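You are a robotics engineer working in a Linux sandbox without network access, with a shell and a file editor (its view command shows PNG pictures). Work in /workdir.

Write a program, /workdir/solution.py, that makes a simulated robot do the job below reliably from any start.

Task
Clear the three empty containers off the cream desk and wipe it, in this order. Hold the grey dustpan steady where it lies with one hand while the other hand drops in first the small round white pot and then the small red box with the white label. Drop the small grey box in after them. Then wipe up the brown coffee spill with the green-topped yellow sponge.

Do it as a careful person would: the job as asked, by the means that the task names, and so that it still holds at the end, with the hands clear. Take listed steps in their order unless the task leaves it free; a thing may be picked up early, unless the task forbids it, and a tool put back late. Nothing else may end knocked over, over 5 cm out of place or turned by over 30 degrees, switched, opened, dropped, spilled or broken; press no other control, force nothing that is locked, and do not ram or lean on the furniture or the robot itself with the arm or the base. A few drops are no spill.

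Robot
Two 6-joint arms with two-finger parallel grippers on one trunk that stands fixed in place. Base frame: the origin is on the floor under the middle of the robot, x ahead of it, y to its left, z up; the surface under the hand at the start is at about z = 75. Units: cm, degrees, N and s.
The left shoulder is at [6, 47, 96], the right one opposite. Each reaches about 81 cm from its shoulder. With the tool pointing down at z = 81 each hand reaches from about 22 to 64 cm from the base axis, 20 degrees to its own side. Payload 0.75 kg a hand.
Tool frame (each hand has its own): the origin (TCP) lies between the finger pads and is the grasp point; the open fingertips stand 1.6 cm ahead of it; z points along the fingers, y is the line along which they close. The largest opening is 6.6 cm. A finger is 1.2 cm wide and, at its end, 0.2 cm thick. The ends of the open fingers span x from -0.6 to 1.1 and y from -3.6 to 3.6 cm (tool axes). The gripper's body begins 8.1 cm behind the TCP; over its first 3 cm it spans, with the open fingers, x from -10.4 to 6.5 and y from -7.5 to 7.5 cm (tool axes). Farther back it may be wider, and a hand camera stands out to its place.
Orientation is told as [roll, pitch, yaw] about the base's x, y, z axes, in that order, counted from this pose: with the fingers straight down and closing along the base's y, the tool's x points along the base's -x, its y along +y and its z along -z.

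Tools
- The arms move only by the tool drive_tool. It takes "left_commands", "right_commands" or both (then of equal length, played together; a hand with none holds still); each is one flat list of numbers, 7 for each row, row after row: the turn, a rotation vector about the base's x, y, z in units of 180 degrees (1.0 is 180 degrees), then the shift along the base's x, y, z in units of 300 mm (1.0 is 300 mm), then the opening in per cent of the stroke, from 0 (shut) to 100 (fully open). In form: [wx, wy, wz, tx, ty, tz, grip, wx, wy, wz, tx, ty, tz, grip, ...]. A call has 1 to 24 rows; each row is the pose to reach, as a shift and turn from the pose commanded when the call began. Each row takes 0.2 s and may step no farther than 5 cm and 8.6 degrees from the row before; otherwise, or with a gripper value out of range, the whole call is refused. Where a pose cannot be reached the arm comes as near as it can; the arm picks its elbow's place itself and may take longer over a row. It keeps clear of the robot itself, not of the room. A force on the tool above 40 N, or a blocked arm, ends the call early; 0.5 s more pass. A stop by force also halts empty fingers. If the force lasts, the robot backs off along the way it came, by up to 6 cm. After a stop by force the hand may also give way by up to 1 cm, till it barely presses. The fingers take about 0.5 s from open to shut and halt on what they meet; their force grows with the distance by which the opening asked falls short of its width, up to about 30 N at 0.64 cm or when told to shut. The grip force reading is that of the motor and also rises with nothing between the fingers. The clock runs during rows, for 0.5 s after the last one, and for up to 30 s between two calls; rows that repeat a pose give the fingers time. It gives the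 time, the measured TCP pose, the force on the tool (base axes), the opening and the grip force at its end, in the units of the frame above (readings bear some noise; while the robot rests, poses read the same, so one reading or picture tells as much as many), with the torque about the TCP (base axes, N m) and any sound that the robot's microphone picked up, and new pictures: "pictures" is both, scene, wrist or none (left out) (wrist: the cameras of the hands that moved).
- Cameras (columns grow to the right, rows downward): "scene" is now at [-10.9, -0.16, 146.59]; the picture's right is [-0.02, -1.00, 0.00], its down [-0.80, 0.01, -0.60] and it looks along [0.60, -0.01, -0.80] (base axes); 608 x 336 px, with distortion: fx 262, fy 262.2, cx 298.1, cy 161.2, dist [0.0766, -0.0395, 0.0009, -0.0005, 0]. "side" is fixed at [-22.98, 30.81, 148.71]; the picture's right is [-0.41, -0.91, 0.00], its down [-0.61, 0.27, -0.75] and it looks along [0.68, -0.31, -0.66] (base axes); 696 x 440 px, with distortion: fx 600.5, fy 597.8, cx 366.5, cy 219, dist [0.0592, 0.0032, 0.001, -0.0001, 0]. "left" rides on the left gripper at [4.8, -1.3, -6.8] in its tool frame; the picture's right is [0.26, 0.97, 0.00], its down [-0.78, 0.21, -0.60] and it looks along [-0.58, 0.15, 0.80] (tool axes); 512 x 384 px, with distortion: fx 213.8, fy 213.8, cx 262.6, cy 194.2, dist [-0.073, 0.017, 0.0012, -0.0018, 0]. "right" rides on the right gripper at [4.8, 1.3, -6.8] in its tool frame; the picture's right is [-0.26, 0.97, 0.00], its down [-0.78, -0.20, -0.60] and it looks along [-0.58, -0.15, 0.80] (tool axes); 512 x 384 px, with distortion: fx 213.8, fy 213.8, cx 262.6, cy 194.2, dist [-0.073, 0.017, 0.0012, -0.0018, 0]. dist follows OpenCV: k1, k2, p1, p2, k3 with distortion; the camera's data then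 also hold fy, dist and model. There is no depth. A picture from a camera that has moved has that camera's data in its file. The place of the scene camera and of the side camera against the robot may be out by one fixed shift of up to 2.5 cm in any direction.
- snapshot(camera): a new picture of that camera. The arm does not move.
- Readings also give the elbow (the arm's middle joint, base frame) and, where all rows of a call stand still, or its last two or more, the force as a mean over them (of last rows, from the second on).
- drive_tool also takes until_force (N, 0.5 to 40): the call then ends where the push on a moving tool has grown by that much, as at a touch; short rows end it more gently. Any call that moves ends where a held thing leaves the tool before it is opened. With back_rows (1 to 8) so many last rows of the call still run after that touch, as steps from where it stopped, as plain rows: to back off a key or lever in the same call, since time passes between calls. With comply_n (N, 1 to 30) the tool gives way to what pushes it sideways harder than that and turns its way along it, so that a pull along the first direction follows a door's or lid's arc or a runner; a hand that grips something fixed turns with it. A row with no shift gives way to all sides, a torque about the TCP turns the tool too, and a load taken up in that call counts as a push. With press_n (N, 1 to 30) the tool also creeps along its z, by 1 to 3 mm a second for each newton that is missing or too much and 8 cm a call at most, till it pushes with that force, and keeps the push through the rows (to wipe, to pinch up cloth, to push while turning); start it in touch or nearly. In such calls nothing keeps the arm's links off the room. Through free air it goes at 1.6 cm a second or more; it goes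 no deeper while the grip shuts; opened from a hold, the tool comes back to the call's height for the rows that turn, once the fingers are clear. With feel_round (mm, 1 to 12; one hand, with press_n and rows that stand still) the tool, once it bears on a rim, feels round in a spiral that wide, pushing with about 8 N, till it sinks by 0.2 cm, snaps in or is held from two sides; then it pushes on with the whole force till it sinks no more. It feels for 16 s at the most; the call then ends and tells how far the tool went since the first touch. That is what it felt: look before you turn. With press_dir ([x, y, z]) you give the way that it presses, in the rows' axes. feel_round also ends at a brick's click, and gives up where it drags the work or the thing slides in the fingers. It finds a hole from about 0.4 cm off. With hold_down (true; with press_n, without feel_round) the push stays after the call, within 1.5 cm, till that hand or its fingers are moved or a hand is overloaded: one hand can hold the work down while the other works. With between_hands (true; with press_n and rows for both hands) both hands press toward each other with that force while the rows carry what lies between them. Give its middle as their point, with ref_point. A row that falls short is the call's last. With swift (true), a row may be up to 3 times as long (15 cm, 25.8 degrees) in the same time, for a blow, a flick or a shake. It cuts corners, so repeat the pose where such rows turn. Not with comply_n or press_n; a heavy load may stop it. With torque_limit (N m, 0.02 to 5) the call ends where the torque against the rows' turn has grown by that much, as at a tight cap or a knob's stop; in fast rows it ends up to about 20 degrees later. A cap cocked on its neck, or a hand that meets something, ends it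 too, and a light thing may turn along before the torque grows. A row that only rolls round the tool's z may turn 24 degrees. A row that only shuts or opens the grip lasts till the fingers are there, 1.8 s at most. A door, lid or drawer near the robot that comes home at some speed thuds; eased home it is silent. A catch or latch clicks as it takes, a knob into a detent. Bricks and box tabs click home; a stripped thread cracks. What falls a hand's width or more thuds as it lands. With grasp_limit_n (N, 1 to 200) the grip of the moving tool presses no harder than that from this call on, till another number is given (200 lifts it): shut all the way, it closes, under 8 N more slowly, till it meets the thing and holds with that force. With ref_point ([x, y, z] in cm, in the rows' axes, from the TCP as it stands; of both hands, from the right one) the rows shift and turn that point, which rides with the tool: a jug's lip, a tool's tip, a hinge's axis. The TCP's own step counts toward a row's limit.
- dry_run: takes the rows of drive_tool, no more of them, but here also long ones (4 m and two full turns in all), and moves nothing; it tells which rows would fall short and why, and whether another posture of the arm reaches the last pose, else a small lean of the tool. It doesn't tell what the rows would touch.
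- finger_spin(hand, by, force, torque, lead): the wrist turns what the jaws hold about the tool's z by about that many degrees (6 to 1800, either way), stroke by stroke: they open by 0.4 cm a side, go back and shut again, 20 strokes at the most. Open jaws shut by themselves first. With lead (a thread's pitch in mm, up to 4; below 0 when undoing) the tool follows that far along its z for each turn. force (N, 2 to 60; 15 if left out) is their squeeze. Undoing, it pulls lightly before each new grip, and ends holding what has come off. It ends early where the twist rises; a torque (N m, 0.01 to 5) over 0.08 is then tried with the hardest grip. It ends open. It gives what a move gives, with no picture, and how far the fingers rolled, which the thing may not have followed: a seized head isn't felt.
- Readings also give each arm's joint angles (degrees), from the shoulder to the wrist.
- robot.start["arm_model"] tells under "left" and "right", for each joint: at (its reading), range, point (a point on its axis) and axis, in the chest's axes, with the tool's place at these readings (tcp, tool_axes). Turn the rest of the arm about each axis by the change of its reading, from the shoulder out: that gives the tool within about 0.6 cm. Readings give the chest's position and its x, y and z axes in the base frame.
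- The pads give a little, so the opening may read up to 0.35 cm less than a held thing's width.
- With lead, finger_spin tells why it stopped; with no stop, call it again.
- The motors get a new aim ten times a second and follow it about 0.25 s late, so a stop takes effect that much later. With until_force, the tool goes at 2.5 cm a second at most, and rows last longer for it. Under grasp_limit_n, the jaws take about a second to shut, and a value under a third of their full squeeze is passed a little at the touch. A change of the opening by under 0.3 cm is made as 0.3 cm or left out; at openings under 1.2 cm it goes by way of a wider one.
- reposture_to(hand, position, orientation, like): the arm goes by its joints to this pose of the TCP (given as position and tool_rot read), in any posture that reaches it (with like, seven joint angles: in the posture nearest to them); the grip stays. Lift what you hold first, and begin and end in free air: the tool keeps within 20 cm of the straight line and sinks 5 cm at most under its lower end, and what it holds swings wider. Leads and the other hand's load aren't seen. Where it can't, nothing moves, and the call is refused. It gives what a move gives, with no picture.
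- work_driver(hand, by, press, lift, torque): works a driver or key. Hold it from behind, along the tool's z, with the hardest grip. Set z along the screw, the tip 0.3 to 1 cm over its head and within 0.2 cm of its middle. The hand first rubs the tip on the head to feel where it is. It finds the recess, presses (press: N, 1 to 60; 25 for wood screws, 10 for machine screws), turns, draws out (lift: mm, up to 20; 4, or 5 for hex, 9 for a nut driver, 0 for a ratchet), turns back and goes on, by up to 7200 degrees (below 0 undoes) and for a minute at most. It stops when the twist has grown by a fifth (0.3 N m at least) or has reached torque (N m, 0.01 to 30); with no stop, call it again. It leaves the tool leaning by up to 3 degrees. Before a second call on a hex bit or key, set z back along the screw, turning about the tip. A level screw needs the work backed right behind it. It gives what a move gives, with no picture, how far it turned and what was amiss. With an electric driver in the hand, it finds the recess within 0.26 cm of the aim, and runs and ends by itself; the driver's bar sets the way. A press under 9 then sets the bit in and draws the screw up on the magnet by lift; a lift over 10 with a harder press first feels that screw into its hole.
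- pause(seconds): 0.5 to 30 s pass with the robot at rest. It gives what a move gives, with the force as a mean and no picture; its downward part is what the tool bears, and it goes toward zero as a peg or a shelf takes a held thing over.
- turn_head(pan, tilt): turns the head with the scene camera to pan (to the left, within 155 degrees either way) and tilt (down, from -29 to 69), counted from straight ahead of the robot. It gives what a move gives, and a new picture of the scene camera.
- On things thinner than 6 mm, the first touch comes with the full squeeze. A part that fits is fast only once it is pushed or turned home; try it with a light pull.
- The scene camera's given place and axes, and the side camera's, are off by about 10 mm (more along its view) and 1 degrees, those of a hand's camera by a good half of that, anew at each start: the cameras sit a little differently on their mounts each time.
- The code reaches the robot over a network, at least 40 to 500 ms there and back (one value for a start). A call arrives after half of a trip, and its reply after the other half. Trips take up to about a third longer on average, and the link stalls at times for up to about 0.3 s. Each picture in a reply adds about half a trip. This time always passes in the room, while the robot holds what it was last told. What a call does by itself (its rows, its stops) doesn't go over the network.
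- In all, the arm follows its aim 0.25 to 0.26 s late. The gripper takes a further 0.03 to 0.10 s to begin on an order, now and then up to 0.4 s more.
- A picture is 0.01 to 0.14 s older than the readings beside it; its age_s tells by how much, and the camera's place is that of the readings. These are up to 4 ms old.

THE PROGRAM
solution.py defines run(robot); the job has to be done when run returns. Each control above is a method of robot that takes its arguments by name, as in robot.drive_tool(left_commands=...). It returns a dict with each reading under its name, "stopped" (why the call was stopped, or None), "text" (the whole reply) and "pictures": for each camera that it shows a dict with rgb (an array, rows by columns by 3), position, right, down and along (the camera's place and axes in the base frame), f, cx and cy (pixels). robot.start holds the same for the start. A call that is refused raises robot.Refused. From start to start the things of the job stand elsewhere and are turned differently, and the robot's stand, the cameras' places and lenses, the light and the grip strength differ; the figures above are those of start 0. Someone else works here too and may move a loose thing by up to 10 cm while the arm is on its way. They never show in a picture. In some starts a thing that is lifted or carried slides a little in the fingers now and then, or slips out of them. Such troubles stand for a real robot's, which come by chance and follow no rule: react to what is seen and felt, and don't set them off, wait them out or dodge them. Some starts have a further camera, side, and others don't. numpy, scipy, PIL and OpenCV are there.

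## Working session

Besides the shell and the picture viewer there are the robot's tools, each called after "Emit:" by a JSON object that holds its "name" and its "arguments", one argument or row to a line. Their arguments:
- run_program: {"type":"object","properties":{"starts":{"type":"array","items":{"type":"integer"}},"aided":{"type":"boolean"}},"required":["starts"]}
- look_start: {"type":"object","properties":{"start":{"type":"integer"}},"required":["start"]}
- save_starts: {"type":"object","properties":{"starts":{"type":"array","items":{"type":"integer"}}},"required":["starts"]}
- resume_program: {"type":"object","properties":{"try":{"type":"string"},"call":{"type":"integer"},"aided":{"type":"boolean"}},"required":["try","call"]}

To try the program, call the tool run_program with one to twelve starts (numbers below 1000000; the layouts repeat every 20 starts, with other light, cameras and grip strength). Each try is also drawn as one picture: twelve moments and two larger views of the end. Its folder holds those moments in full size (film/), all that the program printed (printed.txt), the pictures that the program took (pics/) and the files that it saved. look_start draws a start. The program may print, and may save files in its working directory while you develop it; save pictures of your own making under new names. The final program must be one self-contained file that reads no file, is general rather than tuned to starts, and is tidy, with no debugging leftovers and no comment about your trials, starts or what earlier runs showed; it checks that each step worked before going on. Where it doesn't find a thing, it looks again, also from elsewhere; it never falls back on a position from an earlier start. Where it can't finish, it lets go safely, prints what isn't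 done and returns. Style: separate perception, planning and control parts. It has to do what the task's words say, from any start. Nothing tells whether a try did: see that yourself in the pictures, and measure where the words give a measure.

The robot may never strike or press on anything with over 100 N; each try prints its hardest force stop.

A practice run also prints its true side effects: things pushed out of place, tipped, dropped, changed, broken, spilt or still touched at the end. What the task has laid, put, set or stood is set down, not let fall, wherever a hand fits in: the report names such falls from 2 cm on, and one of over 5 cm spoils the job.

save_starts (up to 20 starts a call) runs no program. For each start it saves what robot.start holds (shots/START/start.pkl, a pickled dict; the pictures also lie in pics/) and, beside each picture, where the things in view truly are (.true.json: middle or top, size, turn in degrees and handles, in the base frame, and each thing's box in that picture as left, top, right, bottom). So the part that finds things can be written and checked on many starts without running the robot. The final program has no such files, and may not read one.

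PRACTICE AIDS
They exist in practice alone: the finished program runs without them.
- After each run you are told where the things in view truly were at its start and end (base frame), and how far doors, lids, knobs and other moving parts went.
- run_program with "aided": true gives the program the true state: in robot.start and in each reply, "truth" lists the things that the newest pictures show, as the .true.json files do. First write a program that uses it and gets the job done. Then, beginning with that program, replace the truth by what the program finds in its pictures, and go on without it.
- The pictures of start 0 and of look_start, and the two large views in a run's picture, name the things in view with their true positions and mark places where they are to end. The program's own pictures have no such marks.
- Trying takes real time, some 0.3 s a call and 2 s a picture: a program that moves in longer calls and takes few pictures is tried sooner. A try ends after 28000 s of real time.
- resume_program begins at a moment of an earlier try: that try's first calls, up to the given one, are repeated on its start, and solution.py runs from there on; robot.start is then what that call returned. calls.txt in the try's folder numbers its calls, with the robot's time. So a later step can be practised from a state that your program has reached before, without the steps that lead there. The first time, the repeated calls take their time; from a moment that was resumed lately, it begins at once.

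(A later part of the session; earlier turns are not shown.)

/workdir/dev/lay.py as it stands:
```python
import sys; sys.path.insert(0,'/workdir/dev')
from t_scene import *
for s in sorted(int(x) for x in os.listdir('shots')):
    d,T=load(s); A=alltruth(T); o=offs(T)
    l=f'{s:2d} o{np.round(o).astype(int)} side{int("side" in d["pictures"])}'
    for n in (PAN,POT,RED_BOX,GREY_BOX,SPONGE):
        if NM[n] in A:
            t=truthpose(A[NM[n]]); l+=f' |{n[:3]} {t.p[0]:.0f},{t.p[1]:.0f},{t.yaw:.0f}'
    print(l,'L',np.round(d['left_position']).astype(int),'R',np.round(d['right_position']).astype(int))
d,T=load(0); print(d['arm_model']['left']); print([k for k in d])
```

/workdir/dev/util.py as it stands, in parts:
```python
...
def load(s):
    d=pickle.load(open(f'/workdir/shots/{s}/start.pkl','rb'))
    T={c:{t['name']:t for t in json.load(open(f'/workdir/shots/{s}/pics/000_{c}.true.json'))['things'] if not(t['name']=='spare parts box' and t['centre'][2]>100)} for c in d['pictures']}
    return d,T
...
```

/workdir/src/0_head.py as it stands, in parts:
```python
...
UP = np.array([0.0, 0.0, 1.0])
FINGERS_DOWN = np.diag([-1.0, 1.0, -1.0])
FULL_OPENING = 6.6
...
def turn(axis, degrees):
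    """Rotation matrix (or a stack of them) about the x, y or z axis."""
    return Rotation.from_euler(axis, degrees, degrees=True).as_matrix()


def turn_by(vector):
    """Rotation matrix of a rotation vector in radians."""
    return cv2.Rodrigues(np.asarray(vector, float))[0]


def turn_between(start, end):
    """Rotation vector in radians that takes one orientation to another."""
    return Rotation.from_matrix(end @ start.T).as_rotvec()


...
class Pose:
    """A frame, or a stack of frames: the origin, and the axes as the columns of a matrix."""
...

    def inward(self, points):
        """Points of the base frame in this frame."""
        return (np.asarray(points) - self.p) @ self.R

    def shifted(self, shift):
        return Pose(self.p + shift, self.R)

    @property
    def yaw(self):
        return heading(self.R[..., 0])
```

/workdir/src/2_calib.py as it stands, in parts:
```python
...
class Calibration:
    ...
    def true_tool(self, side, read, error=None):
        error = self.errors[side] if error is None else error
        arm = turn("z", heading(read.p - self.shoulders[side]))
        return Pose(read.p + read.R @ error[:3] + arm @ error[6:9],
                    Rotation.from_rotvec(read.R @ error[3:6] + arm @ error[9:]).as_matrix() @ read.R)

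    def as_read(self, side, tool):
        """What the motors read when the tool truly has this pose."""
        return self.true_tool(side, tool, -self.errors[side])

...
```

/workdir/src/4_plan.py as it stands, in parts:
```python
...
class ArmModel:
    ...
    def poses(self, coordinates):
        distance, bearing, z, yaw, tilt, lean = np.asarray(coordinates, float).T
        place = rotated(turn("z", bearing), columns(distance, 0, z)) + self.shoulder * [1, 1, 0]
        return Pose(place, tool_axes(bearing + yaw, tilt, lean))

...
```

```bash
cd /workdir; grep -n "grasp_limit\|grip=" runs/00[234]_start0/solution.py | grep -v "def cmdto" | cut -c1-220; cut -c1-150 runs/005_start0/printed.txt | tail -42; grep -i "stopped" runs/00[234]_start0/printed.txt | cut -c1-200
```

```text
runs/002_start0/solution.py:12:        s.r=robot; s.last=robot.start; s.grip={'left':100,'right':100}; LOG.append(('start',robot.start))
runs/002_start0/solution.py:15:    def rel(s,h,d,w=(0,0,0),grip=None,step=3.0,hold=1,tag='',**kw):
runs/002_start0/solution.py:52:            r=x.rel('left',[0,0,0],grip=g,pictures='wrist',tag='grip'); print(g,r['left_opening'],r['left_grip_force'])
runs/003_start0/solution.py:99:        s.r=robot; s.last=robot.start; s.grip={'left':100,'right':100}; LOG.append(('start',robot.start,None))
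runs/003_start0/solution.py:159:        x.by('left',[0,0,0],grip=65,hold=3); r=x.snap('left','grip'); print(truth(r,'sponge')); x.snap('side','grip')
runs/004_start0/solution.py:99:        s.r=robot; s.last=robot.start; s.grip={'left':100,'right':100}; LOG.append(('start',robot.start,None))
runs/004_start0/solution.py:153:            x.go('left',T([c[0],c[1],85],R),n=0,grip=100)
runs/004_start0/solution.py:155:            x.by('left',[0,0,0],grip=55,hold=3); r=x.snap('left','grip'); print(truth(r,'sponge'))
runs/004_start0/solution.py:158:                down(c,R,(79,78)); x.by('left',[0,0,0],grip=100,hold=3);x.by('left',[0,0,8],step=1.5)
-0.6 77.3 12 left goal [48.4 27.2 79.3] err [ 0.22 -0.05  0.02] [ 0.  -0.5  0.2] lag [-0.1   0.34  0.44] F [-14.1, 6.1, 3.8] op 6.55 0.0 t 110.3
-0.8 77.3 9 left goal [48.5 26.9 79.2] err [-0.   -0.07 -0.1 ] [ 0.1  0.3 -0.3] lag [-0.11  0.27  0.35] F [-14.9, 6.6, 2.8] op 6.55 0.1 t 111.1
-1 77.3 6 left goal [48.5 26.6 79. ] err [0.05 0.05 0.07] [ 0.  -0.5  0.3] lag [-0.06  0.32  0.42] F [-13.7, 6.6, 3.1] op 6.55 0.0 t 112.1
-1.15 77.2 3 left goal [48.5 26.4 78.8] err [-0.03  0.11  0.02] [-0.1  0.4 -0.1] lag [-0.09  0.43  0.43] F [-15.3, 7.7, 2.7] op 6.55 0.1 t 112.9
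-1.25 77 0 left goal [48.5 26.2 78.4] err [-0.04 -0.1   0.07] [-0.1 -0.4 -0. ] lag [-0.12  0.34  0.51] F [-15.6, 8.1, 2.5] op 6.58 0.8 t 113.7
-1.25 76.3 0 left goal [48.5 26.2 77.7] err [-0.08 -0.05 -0.11] [ 0.4  0.5 -0.1] lag [-0.2   0.29  0.4 ] F [-14.3, 8.2, 4.0] op 6.55 0.1 t 114.6
{'name': 'sponge', 'centre': [48.4, 26.1, 76.6], 'corners': [[53.3, 23.9, 75.3], [52.3, 29.8, 76.7], [43.5, 28.4, 76.7], [44.4, 22.5, 75.3]], 'top_z':
STOPPED stopped in row 4 (left hand): the held thing left the tool; the commanded pose is now the measured one
by left goal [48.5 26.2 77.6] err [ 0.03 -0.08  0.08] [-0.   0.2 -0. ] lag [0. 0. 0.] F [-8.6, 4.2, 0.4] op 3.77 7.4 t 116.7
{'name': 'sponge', 'centre': [48.4, 26.1, 76.7], 'corners': [[53.2, 23.7, 75.3], [52.1, 29.8, 75.4], [43.7, 28.5, 75.4], [44.7, 22.4, 75.4]], 'top_z':
by left goal [48.5 26.1 83.7] err [-0.3   0.12 -1.5 ] [0.8 1.2 0.1] lag [-0.3   0.12 -1.5 ] F [-1.1, 1.2, -8.6] op 3.77 7.3 t 118.3
{'name': 'sponge', 'centre': [48.1, 26.2, 81.0], 'corners': [[52.9, 23.9, 82.1], [51.8, 30.0, 79.7], [43.4, 28.7, 79.9], [44.4, 22.5, 79.9]], 'top_z':
go left goal [32.2 20.9 83.8] err [ 0.35  0.16 -0.22] [0.1 1.2 0.5] lag [ 0.35  0.16 -0.22] F [10.8, -10.3, -5.1] op 3.77 7.6 t 120.7
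to left goal [32.2 20.9 80.8] err [ 0.15 -0.32  1.29] [-1.4 -1.4 -0.5] lag [ 0.49 -0.16  1.08] F [1.7, -2.5, 6.1] op 3.77 7.5 t 121.9
to left goal [32.2 20.9 79.3] err [-0.16  0.03 -0.21] [ 0.2  0.1 -0.1] lag [ 0.33 -0.13  0.87] F [-1.5, 2.0, 6.5] op 3.77 7.7 t 123.2
to left goal [32.2 20.9 78.3] err [-0.11  0.02  0.07] [ 0.2  0.1 -0.1] lag [ 0.22 -0.11  0.94] F [-4.3, 4.0, 7.7] op 3.77 7.3 t 124.1
to left goal [32.2 20.9 77.7] err [-0.05 -0.02  0.13] [0.1 0.  0. ] lag [ 0.17 -0.13  1.08] F [-5.2, 5.0, 8.8] op 3.77 7.6 t 124.9
to left goal [32.2 20.9 77.3] err [ 0.18 -0.08  0.17] [-0.3 -0.3  0.1] lag [ 0.34 -0.21  1.25] F [-1.9, 1.4, 10.1] op 3.77 7.7 t 125.8
to left goal [34.7 23.8 77.3] err [-0.11 -0.36 -0.05] [-0.6  0.2 -0.3] lag [ 0.24 -0.56  1.21] F [-6.4, -0.5, 11.5] op 3.8 7.9 t 127.4
to left goal [37.  26.9 77.3] err [ 0.06 -0.2  -0.1 ] [-0.1 -0.2  0. ] lag [ 0.3  -0.76  1.11] F [-3.0, -3.9, 7.7] op 3.8 8.0 t 129.0
to left goal [38.9 30.3 77.3] err [-0.04 -0.04 -0.08] [0.2 0.1 0. ] lag [ 0.27 -0.8   1.03] F [-8.5, -0.8, 7.1] op 3.8 8.1 t 130.6
{'name': 'sponge', 'centre': [38.8, 30.2, 76.6], 'corners': [[44.0, 31.1, 77.9], [36.2, 34.8, 77.8], [33.6, 29.2, 75.3], [41.3, 25.5, 75.4]], 'top_z':
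to left goal [37.  26.9 77.3] err [ 0.52  0.93 -0.08] [ 0.6 -0.   0.7] lag [0.79 0.14 0.96] F [1.2, 4.4, 7.0] op 3.8 8.1 t 132.2
to left goal [34.7 23.8 77.3] err [ 0.    0.18 -0.13] [ 0.2  0.3 -0.2] lag [0.79 0.32 0.83] F [2.6, 3.0, 8.2] op 3.8 8.1 t 133.9
to left goal [32.2 20.9 77.3] err [-0.01  0.01 -0.17] [-0.1 -0.1  0. ] lag [0.78 0.33 0.66] F [6.0, 1.7, 4.3] op 3.8 8.4 t 135.6
{'name': 'sponge', 'centre': [32.1, 21.0, 76.6], 'corners': [[37.4, 20.3, 75.4], [31.1, 26.2, 75.3], [26.9, 21.7, 77.8], [33.1, 15.7, 77.8]], 'top_z':
to left goal [34.7 23.8 77.3] err [-0.85 -0.71 -0.15] [ 0.1  0.5 -0.8] lag [-0.07 -0.37  0.52] F [-4.6, -1.5, 1.2] op 3.8 8.2 t 137.3
to left goal [37.  26.9 77.3] err [-0.14 -0.04 -0.12] [0.  0.3 0.2] lag [-0.2  -0.41  0.4 ] F [-2.7, -3.8, 2.9] op 3.8 8.1 t 138.9
to left goal [38.9 30.3 77.3] err [-0.02  0.07 -0.06] [-0.1  0.1  0.2] lag [-0.22 -0.34  0.35] F [-1.0, -3.3, 3.1] op 3.8 7.9 t 140.3
{'name': 'sponge', 'centre': [38.8, 30.3, 76.6], 'corners': [[44.0, 31.3, 77.8], [36.3, 34.9, 77.8], [33.7, 29.3, 75.3], [41.4, 25.6, 75.4]], 'top_z':
to left goal [37.  26.9 77.3] err [ 0.48  0.76 -0.07] [ 0.4 -0.2  0.4] lag [0.27 0.43 0.28] F [-0.5, 3.6, -0.8] op 3.8 8.3 t 141.9
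to left goal [34.7 23.8 77.3] err [ 0.07  0.07 -0.05] [ 0.4 -0.3 -0.2] lag [0.34 0.5  0.23] F [3.9, -0.4, -1.3] op 3.8 7.3 t 143.5
to left goal [32.2 20.9 77.3] err [-0.06  0.   -0.02] [0.  0.4 0.1] lag [0.28 0.5  0.22] F [4.4, -0.5, -1.0] op 3.8 7.4 t 145.2
{'name': 'sponge', 'centre': [32.0, 21.0, 76.6], 'corners': [[37.3, 20.3, 75.4], [31.1, 26.2, 75.3], [26.8, 21.7, 77.8], [33.1, 15.8, 76.9]], 'top_z':
by left goal [32.1 20.9 85.3] err [-0.32 -0.2  -0.82] [ 0.3  0.8 -0.4] lag [-0.04  0.3  -0.6 ] F [-1.4, -0.1, -10.8] op 3.77 7.3 t 147.1
go left goal [49.3 27.  83.8] err [ 0.03 -0.1   0.61] [-0.4 -0.8 -0.5] lag [ 0.03 -0.1   0.61] F [-15.9, 6.4, 0.8] op 3.77 7.5 t 149.3
down left goal [49.3 27.  80.8] err [ 0.4  -0.11  0.23] [-0.1 -0.2  0.3] lag [ 0.44 -0.21  0.85] F [3.3, -1.8, 5.3] op 3.77 7.6 t 151.1
down left goal [49.3 27.  79.3] err [-0.01  0.08  0.13] [0.1 0.2 0.4] lag [ 0.43 -0.13  0.98] F [4.1, -0.6, 5.8] op 3.77 7.6 t 152.1
down left goal [49.3 27.  78.3] err [-0.02 -0.01 -0.07] [-0.   0.1  0. ] lag [ 0.42 -0.13  0.91] F [4.2, -1.6, 5.8] op 3.77 7.5 t 153.1
down left goal [49.3 27.  77.7] err [0.02 0.   0.13] [-0.1  0.1  0. ] lag [ 0.44 -0.13  1.05] F [2.5, -1.5, 5.8] op 3.77 7.1 t 154.0
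by left goal [49.4 27.  77.8] err [-0.04  0.04 -0.15] [ 0.2 -0.1 -0. ] lag [ 0.4  -0.09  0.9 ] F [3.3, -1.1, 5.7] op 6.58 0.0 t 155.6
by left goal [49.3 27.1 89.7] err [-0.32  0.06 -2.33] [ 1.   2.3 -0. ] lag [ 0.08 -0.03 -1.43] F [-0.7, 0.3, -9.3] op 6.58 0.1 t 157.8
runs/002_start0/printed.txt:dict_keys(['stopped', 'text', 't', 'left_position', 'left_tool_rot', 'left_force', 'left_torque', 'left_opening', 'left_grip_force', 'left_joint angles', 'left_elbow', 'rig
runs/002_start0/printed.txt:{'stopped': None, 't': 4.8, 'left_position': [41.93, 18.21, 103.87], 'left_tool_rot': [0.3, -0.1, -0.1], 'left_force': [-12.7, 10.9, -6.7], 'left_torque': [-0.01, 0.1, -0.0
runs/002_start0/printed.txt:{'stopped': None, 'text': 'left hand would fall short: row 1 (row 1: the arm is stretched; short by 24.6 cm and 0.0 degrees; no clear posture reaches the last pose from her
runs/002_start0/printed.txt:{'stopped': None, 'text': "left hand would fall short: row 1 (row 1: the arm would meet the robot's body; short by 8.8 cm and 0.0 degrees; no clear posture reaches the last
runs/002_start0/printed.txt:{'stopped': None, 'text': 'left hand would fall short: row 1 (row 1: the arm is stretched; short by 31.8 cm and 0.0 degrees; no clear posture reaches the last pose from her
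runs/004_start0/printed.txt:STOPPED stopped in row 4 (left hand): the force on the tool passed its limit at 40 N (the readings are from after the stop); the commanded pose is now the measured one
runs/004_start0/printed.txt:STOPPED stopped in row 5 (left hand): the force on the tool passed its limit at 46 N (the readings are from after the stop); the commanded pose is now the measured one
```

```bash
cd /workdir; python dev/lay.py 2>/dev/null | head -30; cat dev/t_scene.py | head -50; cat dev/truecam.py | head -40; head -c 1200 runs/006_start0/calls.txt; ls runs/006_start0/pics | head
```

```text
 0 o[0 0] side1 |dus 38,-12,22 |whi 53,20,110 |red 30,15,-107 |gre 60,23,-80 |spo 49,28,-173 L [ 35  34 108] R [ 35  -2 100]
 1 o[ 5 -5] side1 |dus 34,-20,47 |whi 58,11,70 |red 33,11,-99 |gre 66,14,54 |spo 55,20,157 L [ 37  20 102] R [ 28  -9 106]
 3 o[ 0 -5] side1 |dus 37,-6,176 |whi 55,12,-176 |red 28,16,-88 |gre 65,21,-79 |spo 54,21,-163 L [ 35  24 107] R [ 35  -3 100]
 4 o[ -5 -10] side1 |dus 35,-14,-11 |whi 48,8,-10 |red 38,8,4 |gre 59,2,108 |spo 44,21,-157 L [ 37  19 100] R [ 27 -10 106]
 5 o[ -5 -10] side1 |dus 37,-17,169 |whi 41,11,-72 |red 23,8,103 |gre 52,3,-16 |spo 51,13,-106 L [ 32  15 102] R [ 28  -7 106]
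 6 o[  0 -10] side1 |dus 40,-16,-12 |whi 42,9,-20 |red 34,6,23 |gre 62,4,-74 |spo 51,20,147 L [ 40  23 102] R [ 34 -10 104]
 7 o[ -5 -10] side1 |dus 40,-16,-8 |whi 46,8,93 |red 34,4,-112 |gre 52,6,-99 |spo 50,21,96 L [ 26  12 107] R [ 32 -14 100]
 8 o[ -5 -15] side1 |dus 38,-22,-86 |whi 46,4,-131 |red 27,2,-138 |gre 60,-4,177 |spo 47,14,124 L [ 34  10 105] R [ 37 -19 100]
 9 o[ -5 -10] side1 |dus 38,-14,-161 |whi 37,9,169 |red 24,9,-157 |gre 59,10,-123 |spo 49,16,158 L [ 31  16 106] R [ 34 -10 100]
10 o[  0 -10] side1 |dus 37,-22,-10 |whi 53,6,-151 |red 36,2,4 |gre 45,5,-148 |spo 56,16,127 L [ 37  19 100] R [ 33 -13 104]
11 o[ 0 -5] side1 |dus 44,-14,169 |whi 46,8,-32 |red 38,11,-128 |gre 62,24,-166 |spo 52,26,-119 L [ 34  24 104] R [ 35  -7 103]
12 o[  0 -10] side1 |dus 41,-16,179 |whi 53,1,170 |red 44,7,-93 |gre 64,12,109 |spo 53,20,-101 L [ 27  11 108] R [ 34 -10 103]
13 o[ -5 -10] side1 |dus 34,-17,-27 |whi 50,7,109 |red 32,7,47 |gre 57,10,-159 |spo 45,16,96 L [ 32  15 105] R [ 33 -12 100]
14 o[  0 -10] side1 |dus 37,-21,9 |whi 48,6,-146 |red 37,0,-84 |gre 63,18,140 |spo 50,16,108 L [ 36  22 103] R [ 33 -12 103]
15 o[ 5 -5] side1 |dus 44,-12,157 |whi 56,13,-120 |red 33,14,-11 |gre 67,19,-122 |spo 59,24,-101 L [ 36  21 105] R [ 34  -9 104]
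16 o[0 0] side1 |dus 42,-12,7 |whi 50,13,-137 |red 32,16,115 |gre 65,15,-118 |spo 52,28,-135 L [ 32  26 111] R [ 35  -8 100]
17 o[  0 -10] side1 |dus 42,-17,-155 |whi 46,8,-80 |red 31,7,-56 |gre 62,7,73 |spo 49,20,94 L [ 32  16 104] R [ 34 -11 100]
18 o[0 0] side1 |dus 37,-7,5 |whi 52,15,-28 |red 37,15,-15 |gre 61,18,24 |spo 47,28,-93 L [ 38  30 104] R [ 29  -2 106]
19 o[  0 -10] side1 |dus 37,-20,-8 |whi 43,3,33 |red 30,6,22 |gre 58,-0,136 |spo 56,18,118 L [ 33  14 106] R [ 32 -16 109]
{'at': [24.85, -6.94, 0.0, 93.74, -0.07, 93.71, 24.75], 'range': [[-175.0, 175.0], [-104.0, 70.0], [0.0, 0.0], [2.0, 178.0], [-175.0, 175.0], [-105.0, 126.0], [-175.0, 175.0]], 'point': [[6.0, 47.0, -4.8], [6.0, 47.0, 0.0], [6.0, 47.0, 0.0], [8.08, 46.04, 30.5], [26.2, 37.65, 31.62], [35.26, 33.45, 32.17], [35.18, 33.5, 21.7]], 'axis': [[0.0, 0.0, -1.0], [0.4202, 0.9074, 0.0], [0.0, 0.0, 0.0], [0.4202, 0.9074, 0.0], [-0.906, 0.4195, -0.0558], [0.4201, 0.9075, 0.0011], [0.0076, -0.0048, 1.0]], 'slides': [False, False, False, False, False, False, False], 'tcp': [35.11, 33.55, 12.2], 'tool_axes': [[-1.0, 0.0007, 0.0068], [0.0008, 1.0, 0.0048], [-0.0068, 0.0048, -1.0]]}
['stopped', 'text', 't', 'left_position', 'left_tool_rot', 'left_force', 'left_torque', 'left_opening', 'left_grip_force', 'left_joint angles', 'left_elbow', 'right_position', 'right_tool_rot', 'right_force', 'right_torque', 'right_opening', 'right_grip_force', 'right_joint angles', 'right_elbow', 'chest position', 'chest axes', 'head pan, tilt', 'pictures', 'arm_model']
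import sys,time; sys.path.insert(0,'/workdir/dev')
from util import *
exec(open('/workdir/src/0_head.py').read()+open('/workdir/src/1_percept.py').read())
NM={POT:'tablet pot',RED_BOX:'spare parts box',GREY_BOX:'washer box',SPONGE:'sponge',PAN:'dustpan'}
def truthpose(t):
    if 'size' in t: return Pose.flat(*t['centre'][:2],t['yaw']+(90 if t['name']=='washer box' else 0))
    c=np.array(t['corners'])[:,:2]; e=max([c[1]-c[0],c[2]-c[1]],key=np.linalg.norm)
    return Pose.flat(*t['centre'][:2],heading(e))
def alltruth(T):
    o={}
    for c in T:
        for n,t in T[c].items():
            if t['centre'][2]<100 or n!='spare parts box': o[n]=t
    return o
def draw(im,s,f=1,col=(255,0,255)):
    for u in outline(s.view,s.shape,s.pose)[1]:
        if abs(u).max()<3000: cv2.circle(im,(int((u[0]+.5)*f),int((u[1]+.5)*f)),1 if f>1 else 0,col,-1)
if __name__=='__main__':
  ids=sorted(int(x) for x in os.listdir('shots')); cam=sys.argv[1]
  for s in ids:
    d,T=load(s); A=alltruth(T); o=offs(T)
    if cam not in d['pictures']: continue
    p=refine(d['pictures'][cam],T[cam])[0] if cam in('scene','side') else d['pictures'][cam]
    v=View(p); line=f'{s:3d}'; t0=time.time()
    for n in (PAN,RED_BOX,SPONGE,GREY_BOX,POT):
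        f=find_pan(v,(25,-35),(55,5)) if n==PAN else find_small(v,n,SHAPES[n][:1],o+[25,-5],o+[68,35])
        if f is None: line+=f' | {n[:5]} none'+' '*22; continue
        for part in f.shape.parts: v.hide(f.pose.outward(part))
        if NM[n] not in A: line+=' | ?'; continue
        t=truthpose(A[NM[n]]); e=f.pose.p-t.p
        line+=f' | {n[:5]} {e[0]:5.1f} {e[1]:5.1f} {wrap(f.pose.yaw-t.yaw,f.shape.period or 1e-9):4.0f} s{f.score:.2f} c{getattr(f,"match",f.coverage):.1f}'
    print(line,round(time.time()-t0,1))
import sys; sys.path.insert(0,'/workdir/dev')
from t_scene import *
def fingermask(v):
    return cv2.dilate((cv2.GaussianBlur(v.light,(0,0),1.5)<-1.75).astype(np.float32),np.ones((5,5)))
def truecam(v,poses,init,reaches=(14,10,7,5,3,2,2)):
    """returns correction (camera frame)"""
    c=np.array(init,float)
    for reach in reaches:
        v.camera=v.told@Pose.small(c); E=[]
        for n,ps in poses.items():
            sh=SHAPES[n][0]
            if v.camera.inward(ps.p)[2]<3: continue
            try: pts,px,nr=outline(v,sh,ps,200 if n==PAN else 80)
            except Exception: continue
            off,st=edge_offsets(v.relative@np.array(sh.contrast,np.float32),px,nr,reach)
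            fd=px+off[:,None]*nr; W=ps.outward(pts)
            ok=v.shows(px)&v.shows(fd+2*nr)&v.shows(fd-2*nr)&(v.camera.inward(W)[:,2]>3)
            if ok.sum()<10: continue
            w=ramp(st/np.percentile(st[ok],70),.1,.6)*(0.5 if n in(PAN,POT) else 1)
            E.append((W[ok],nr[ok],fd[ok],w[ok],n))
        if not E: return None
        W,nr,fd,w=[np.concatenate([e[i] for e in E]) for i in range(4)]
        f=lambda c:np.r_[((v.project(W,v.told@Pose.small(c))-fd)*nr).sum(1)*np.sqrt(w),(c-init)/[1,1,1,.05,.05,.05]*2]
        r=least_squares(f,c,loss='cauchy',f_scale=max(reach*.3,.8)); c=r.x
    v.camera=v.told@Pose.small(c)
    cov=np.linalg.inv(r.jac.T@r.jac)
    return c,np.median(abs(r.fun)),[e[4][:4] for e in E],np.sqrt(np.diag(cov))
if __name__=='__main__':
    L=pickle.load(open('runs/002_start0/log.pkl','rb')); d,T=load(0); A=alltruth(T)
    poses={n:truthpose(A[NM[n]]) for n in NM}
    init=np.array([-.9,.4,.2,0,-.02,0]); ims=[]
    for i,(tag,r) in enumerate(L):
        if 'left' in r['pictures'] and r['left_opening']>6:
            v=View(r['pictures']['left']); v.hidden=fingermask(v)
            o=truecam(v,poses,init)
            if o is None: continue
            c,m,ns,sd=o
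            tool=Pose(np.array(r['left_position']),turn('xyz',r['left_tool_rot'])@FINGERS_DOWN)
            mount=tool.inverse()@v.told; mt=Pose(mount.p+[-.617,-.956,-.02],mount.R)
            tt=v.camera@mt.inverse()
1 3.2 s drive_tool
2 5.2 s drive_tool
3 6.9 s drive_tool
4 8.1 s drive_tool
5 8.9 s drive_tool
6 9.7 s drive_tool
7 10.8 s drive_tool
8 11.6 s drive_tool
9 12.5 s drive_tool
10 13.3 s drive_tool
11 14.1 s drive_tool
12 15.5 s drive_tool
13 16.5 s drive_tool
14 17.7 s drive_tool
15 18.9 s drive_tool
16 19.9 s drive_tool
17 20.7 s drive_tool
18 21.5 s drive_tool
19 22.3 s drive_tool
20 23.3 s drive_tool
21 24.1 s drive_tool
22 25.0 s drive_tool
23 26.2 s drive_tool
24 27.2 s drive_tool
25 28.9 s drive_tool
26 30.1 s drive_tool
27 30.9 s drive_tool
28 31.7 s drive_tool
29 32.6 s drive_tool
30 33.4 s drive_tool
31 34.2 s drive_tool
32 35.0 s drive_tool
33 35.9 s drive_tool
34 37.2 s drive_tool
35 38.2 s drive_tool
36 39.6 s drive_tool
37 40.9 s drive_tool
38 41.7 s drive_tool
39 42.5 s drive_tool
40 43.4 s drive_tool
41 44.2 s drive_tool
42 45.0 s drive_tool
43 45.8 s drive_tool
44 46.6 s drive_tool
45 47.9 s drive_tool
46 48.7 s drive_tool
47 51.3 s drive_tool
48 53.7 s drive_tool
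49 55.2 s drive_tool
50 56.5 s drive_tool
51 58.4 s drive_tool
000_left.json
000_left.png
000_right.json
000_right.png
000_scene.json
000_scene.png
000_side.json
000_side.png
057_scene.json
057_scene.png
```

```bash
cd /workdir; cat > src/5_control.py <<'EOF'


# ======================================================================================
# Control
# ======================================================================================

class Setback(Exception):
    """A step went wrong; it may be tried again."""


class Link:
    """The robot's latest readings, and the pose and opening that each hand was last told."""

    ROWS_PER_CALL, ROW_CM, ROW_DEGREES = 24, 4.0, 7.0

    def __init__(self, robot):
        self.robot, self.readings = robot, dict(robot.start)
        self.told = {side: self.read(side) for side in SIDES}
        self.told_opening = dict.fromkeys(SIDES, FULL_OPENING)

    def read(self, side):
        return Pose(np.array(self.readings[f"{side}_position"]),
                    turn("xyz", self.readings[f"{side}_tool_rot"]) @ FINGERS_DOWN)

    def picture(self, camera):
        return self.robot.snapshot(camera=camera)["pictures"][camera]

    def head_picture(self, pan, tilt):
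        return self.robot.turn_head(pan=pan, tilt=tilt)["pictures"]["scene"]

    def drive(self, side, poses, **options):
        """Command these poses in turn, with more rows between those that lie far apart."""
        rows = [self.told[side]]
        for pose in poses:
            last = rows[-1]
            length = max(np.linalg.norm(pose.p - last.p) / self.ROW_CM, last.angle_to(pose) / self.ROW_DEGREES)
            rows += [last.towards(pose, share) for share in np.linspace(0, 1, int(length) + 2)[1:]]
        for first in range(1, len(rows), self.ROWS_PER_CALL):
            self._call(side, rows[first:first + self.ROWS_PER_CALL], options)

    def _call(self, side, rows, options):
        origin, grip = self.told[side], 100 * min(self.told_opening[side] / FULL_OPENING, 1.0)
        commands = [float(number) for row in rows
                    for number in (*turn_between(origin.R, row.R) / np.pi, *(row.p - origin.p) / 30, grip)]
        try:
            reply = self.robot.drive_tool(**{f"{side}_commands": commands}, pictures="none", **options)
        except self.robot.Refused as refusal:
            raise Setback(f"a move was refused: {refusal}") from refusal
        self.readings.update(reply)
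        self.told[side] = rows[-1]
        if reply["stopped"] or "out of reach" in reply["text"]:
            self.told[side] = self.read(side).shifted(0.4 * UP)
        if reply["stopped"]:
            raise Setback(reply["stopped"])


@dataclass
class Load:
    """A thing in the fingers: how it is held, and where it was taken from."""
    name: str
    grasp: Grasp
    origin: Pose


class Hand:
    """Steers one soft arm by its readings, in true poses.

    Friction leaves the arm above its command on the way down and well below it on the way up,
    so places close to the desk are reached from above and in steps.
    """

    GRIP_FORCE, SPONGE_SQUEEZE = 12.0, 3.6
    TRAVEL_RAISE, RISE_LAG, BLOCKED_LAG = 1.2, 2.3, 2.2

    def __init__(self, side, link, calibration):
        self.side, self.link, self.calibration = side, link, calibration
        self.load = None

    @property
    def tool(self):
        return self.calibration.true_tool(self.side, self.link.read(self.side))

    @property
    def opening(self):
        return self.link.readings[f"{self.side}_opening"]

    @property
    def lag(self):
        """How far the hand stands above its command."""
        return self.link.read(self.side).p[2] - self.link.told[self.side].p[2]

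    def travel(self, route):
        aims = self.calibration.as_read(self.side, route).shifted(self.TRAVEL_RAISE * UP)
        self.link.drive(self.side, [*aims[1:], aims[-1]])

    def raise_command(self, height):
        told = self.link.told[self.side]
        self.link.drive(self.side, [told.shifted(z * UP) for z in np.linspace(0, height, int(height / 2) + 2)[1:]])

    def rise(self, height):
        self.raise_command(max(self.lag + self.RISE_LAG, 0.0) + height)

    def follow(self, start, goals):
        """Move the command in the same way as the goals lie from a start."""
        told, start = self.link.told[self.side], self.calibration.as_read(self.side, start)
        goals = [self.calibration.as_read(self.side, goal) for goal in goals]
        self.link.drive(self.side, [Pose(told.p + goal.p - start.p, goal.R @ start.R.T @ told.R) for goal in goals])

    def step(self, goal):
        """Move the command by what the hand is short of a goal; false if something holds the hand up."""
        self.follow(self.tool, [goal])
        return self.lag < self.BLOCKED_LAG

    def descend(self, start, goal, early_touch=0.0):
        """Come down along the line from start to goal; a touch up to `early_touch` above it will do."""
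        length = left = np.linalg.norm(goal.p - start.p)
        free, tries = True, 3
        while free and tries:
            left = max(left - max(1.2, 0.4 * left), 0.0)
            free = self.step(goal.towards(start, left / length))
            miss = self.tool.p - goal.p
            if left == 0:
                tries = 0 if miss[2] < 0.2 and np.linalg.norm(miss[:2]) < 0.5 else tries - 1
        if not free:
            self.raise_command(1.0)
        if self.tool.p[2] - goal.p[2] > 0.7 + early_touch:
            raise Setback(f"the {self.side} hand met something on its way down")

    def set_opening(self, opening):
        """Move the fingers; a soft thing that yields in them stops a call, so it is made again."""
        self.link.told_opening[self.side] = opening
        for last_try in (False, True):
            try:
                return self.link.drive(self.side, [self.link.told[self.side]] * 3, grasp_limit_n=self.GRIP_FORCE)
            except Setback:
                if last_try:
                    raise

    def grip(self, load):
        self.set_opening(self.SPONGE_SQUEEZE if load.name == SPONGE else 0.0)
        self.load = load
        self.check_grip()

    def let_go(self):
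        width, self.load = self.load.grasp.width, None
        self.set_opening(min(width + FINGER_PLAY, FULL_OPENING))

    @property
    def holds(self):
        """Whether the fingers still feel their load."""
        if self.load.name == SPONGE:
            return self.link.readings[f"{self.side}_grip_force"] > 2.5
        return abs(self.opening - self.load.grasp.width) < 0.8

    def check_grip(self):
        if self.load is not None and not self.holds:
            raise Setback(f"the {self.load.name} is not held")
EOF
python - <<'EOF'
import re
p='/workdir/src/0_head.py'; s=open(p).read()
s=s.replace('''    @property
    def yaw(self):''','''    def towards(self, other, share):
        """The pose that lies this share of the way to another."""
        return Pose(self.p + share * (other.p - self.p), turn_by(share * turn_between(self.R, other.R)) @ self.R)

    def angle_to(self, other):
        return np.degrees(np.linalg.norm(turn_between(self.R, other.R)))

    @property
    def yaw(self):''')
open(p,'w').write(s)
EOF
python - <<'EOF'
import pickle
L=pickle.load(open('/workdir/runs/006_start0/log.pkl','rb'))
for t,r,c in L:
    if 'out of reach' in r['text']: print(r['text'][:600]); break
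print([k for k in L[5][1]])
L=pickle.load(open('/workdir/runs/005_start0/log.pkl','rb'))
prev=None
for t,r,c in L:
    if 'right_position' in r:
        if r['stopped']: print(prev['right_position'],prev['right_force'],r['right_position'],r['right_force'])
        prev=r
print(prev['right_position'],prev['right_force'])
EOF
```

```text
t: 13.3
left_position: [50.47, -2.19, 87.42]
left_tool_rot: [-0.6, -19.8, -48.0]
left_force: [-14.9, 17.0, -0.5]
left_torque: [-0.35, -0.26, -0.04]
left_opening: 6.61
left_grip_force: 0.1
left_joint angles: [47.7, 65.1, 0.0, 19.2, 0.7, 75.9, -0.5]
left_elbow: [26.02, 24.98, 103.2]
left hand out of reach, approached as far as the arm can: row 1 (row 1: the arm is stretched; short by 1.2 cm and 0.0 degrees)
right_position: [25.3, -34.71, 112.67]
right_tool_rot: [1.0, 0.3, 29.7]
right_force: [7.5, 4.8, 4.5]
right_torque: [-0.03, -0.09, -0.04]
right_opening: 6.61
right_grip_force: 0.0
right_joint 
['stopped', 'text', 't', 'left_position', 'left_tool_rot', 'left_force', 'left_torque', 'left_opening', 'left_grip_force', 'left_joint angles', 'left_elbow', 'right_position', 'right_tool_rot', 'right_force', 'right_torque', 'right_opening', 'right_grip_force', 'right_joint angles', 'right_elbow', "left joints allow a turn about the tool's z of", 'chest position', 'chest axes', 'head pan, tilt', 'pictures']
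[30.21, -30.13, 108.54] [3.2, 2.2, 1.1] [30.21, -30.13, 108.56] [-1.3, 0.9, -1.0]
[30.21, -30.13, 108.56] [-1.1, 0.0, -0.1] [30.21, -30.14, 108.55] [-0.4, -0.6, 0.1]
[30.22, -30.14, 108.52] [0.1, -1.0, -0.2] [30.22, -30.14, 108.52] [0.5, 0.0, 0.0]
[30.22, -30.14, 108.52] [0.2, -1.1, 0.4]
```

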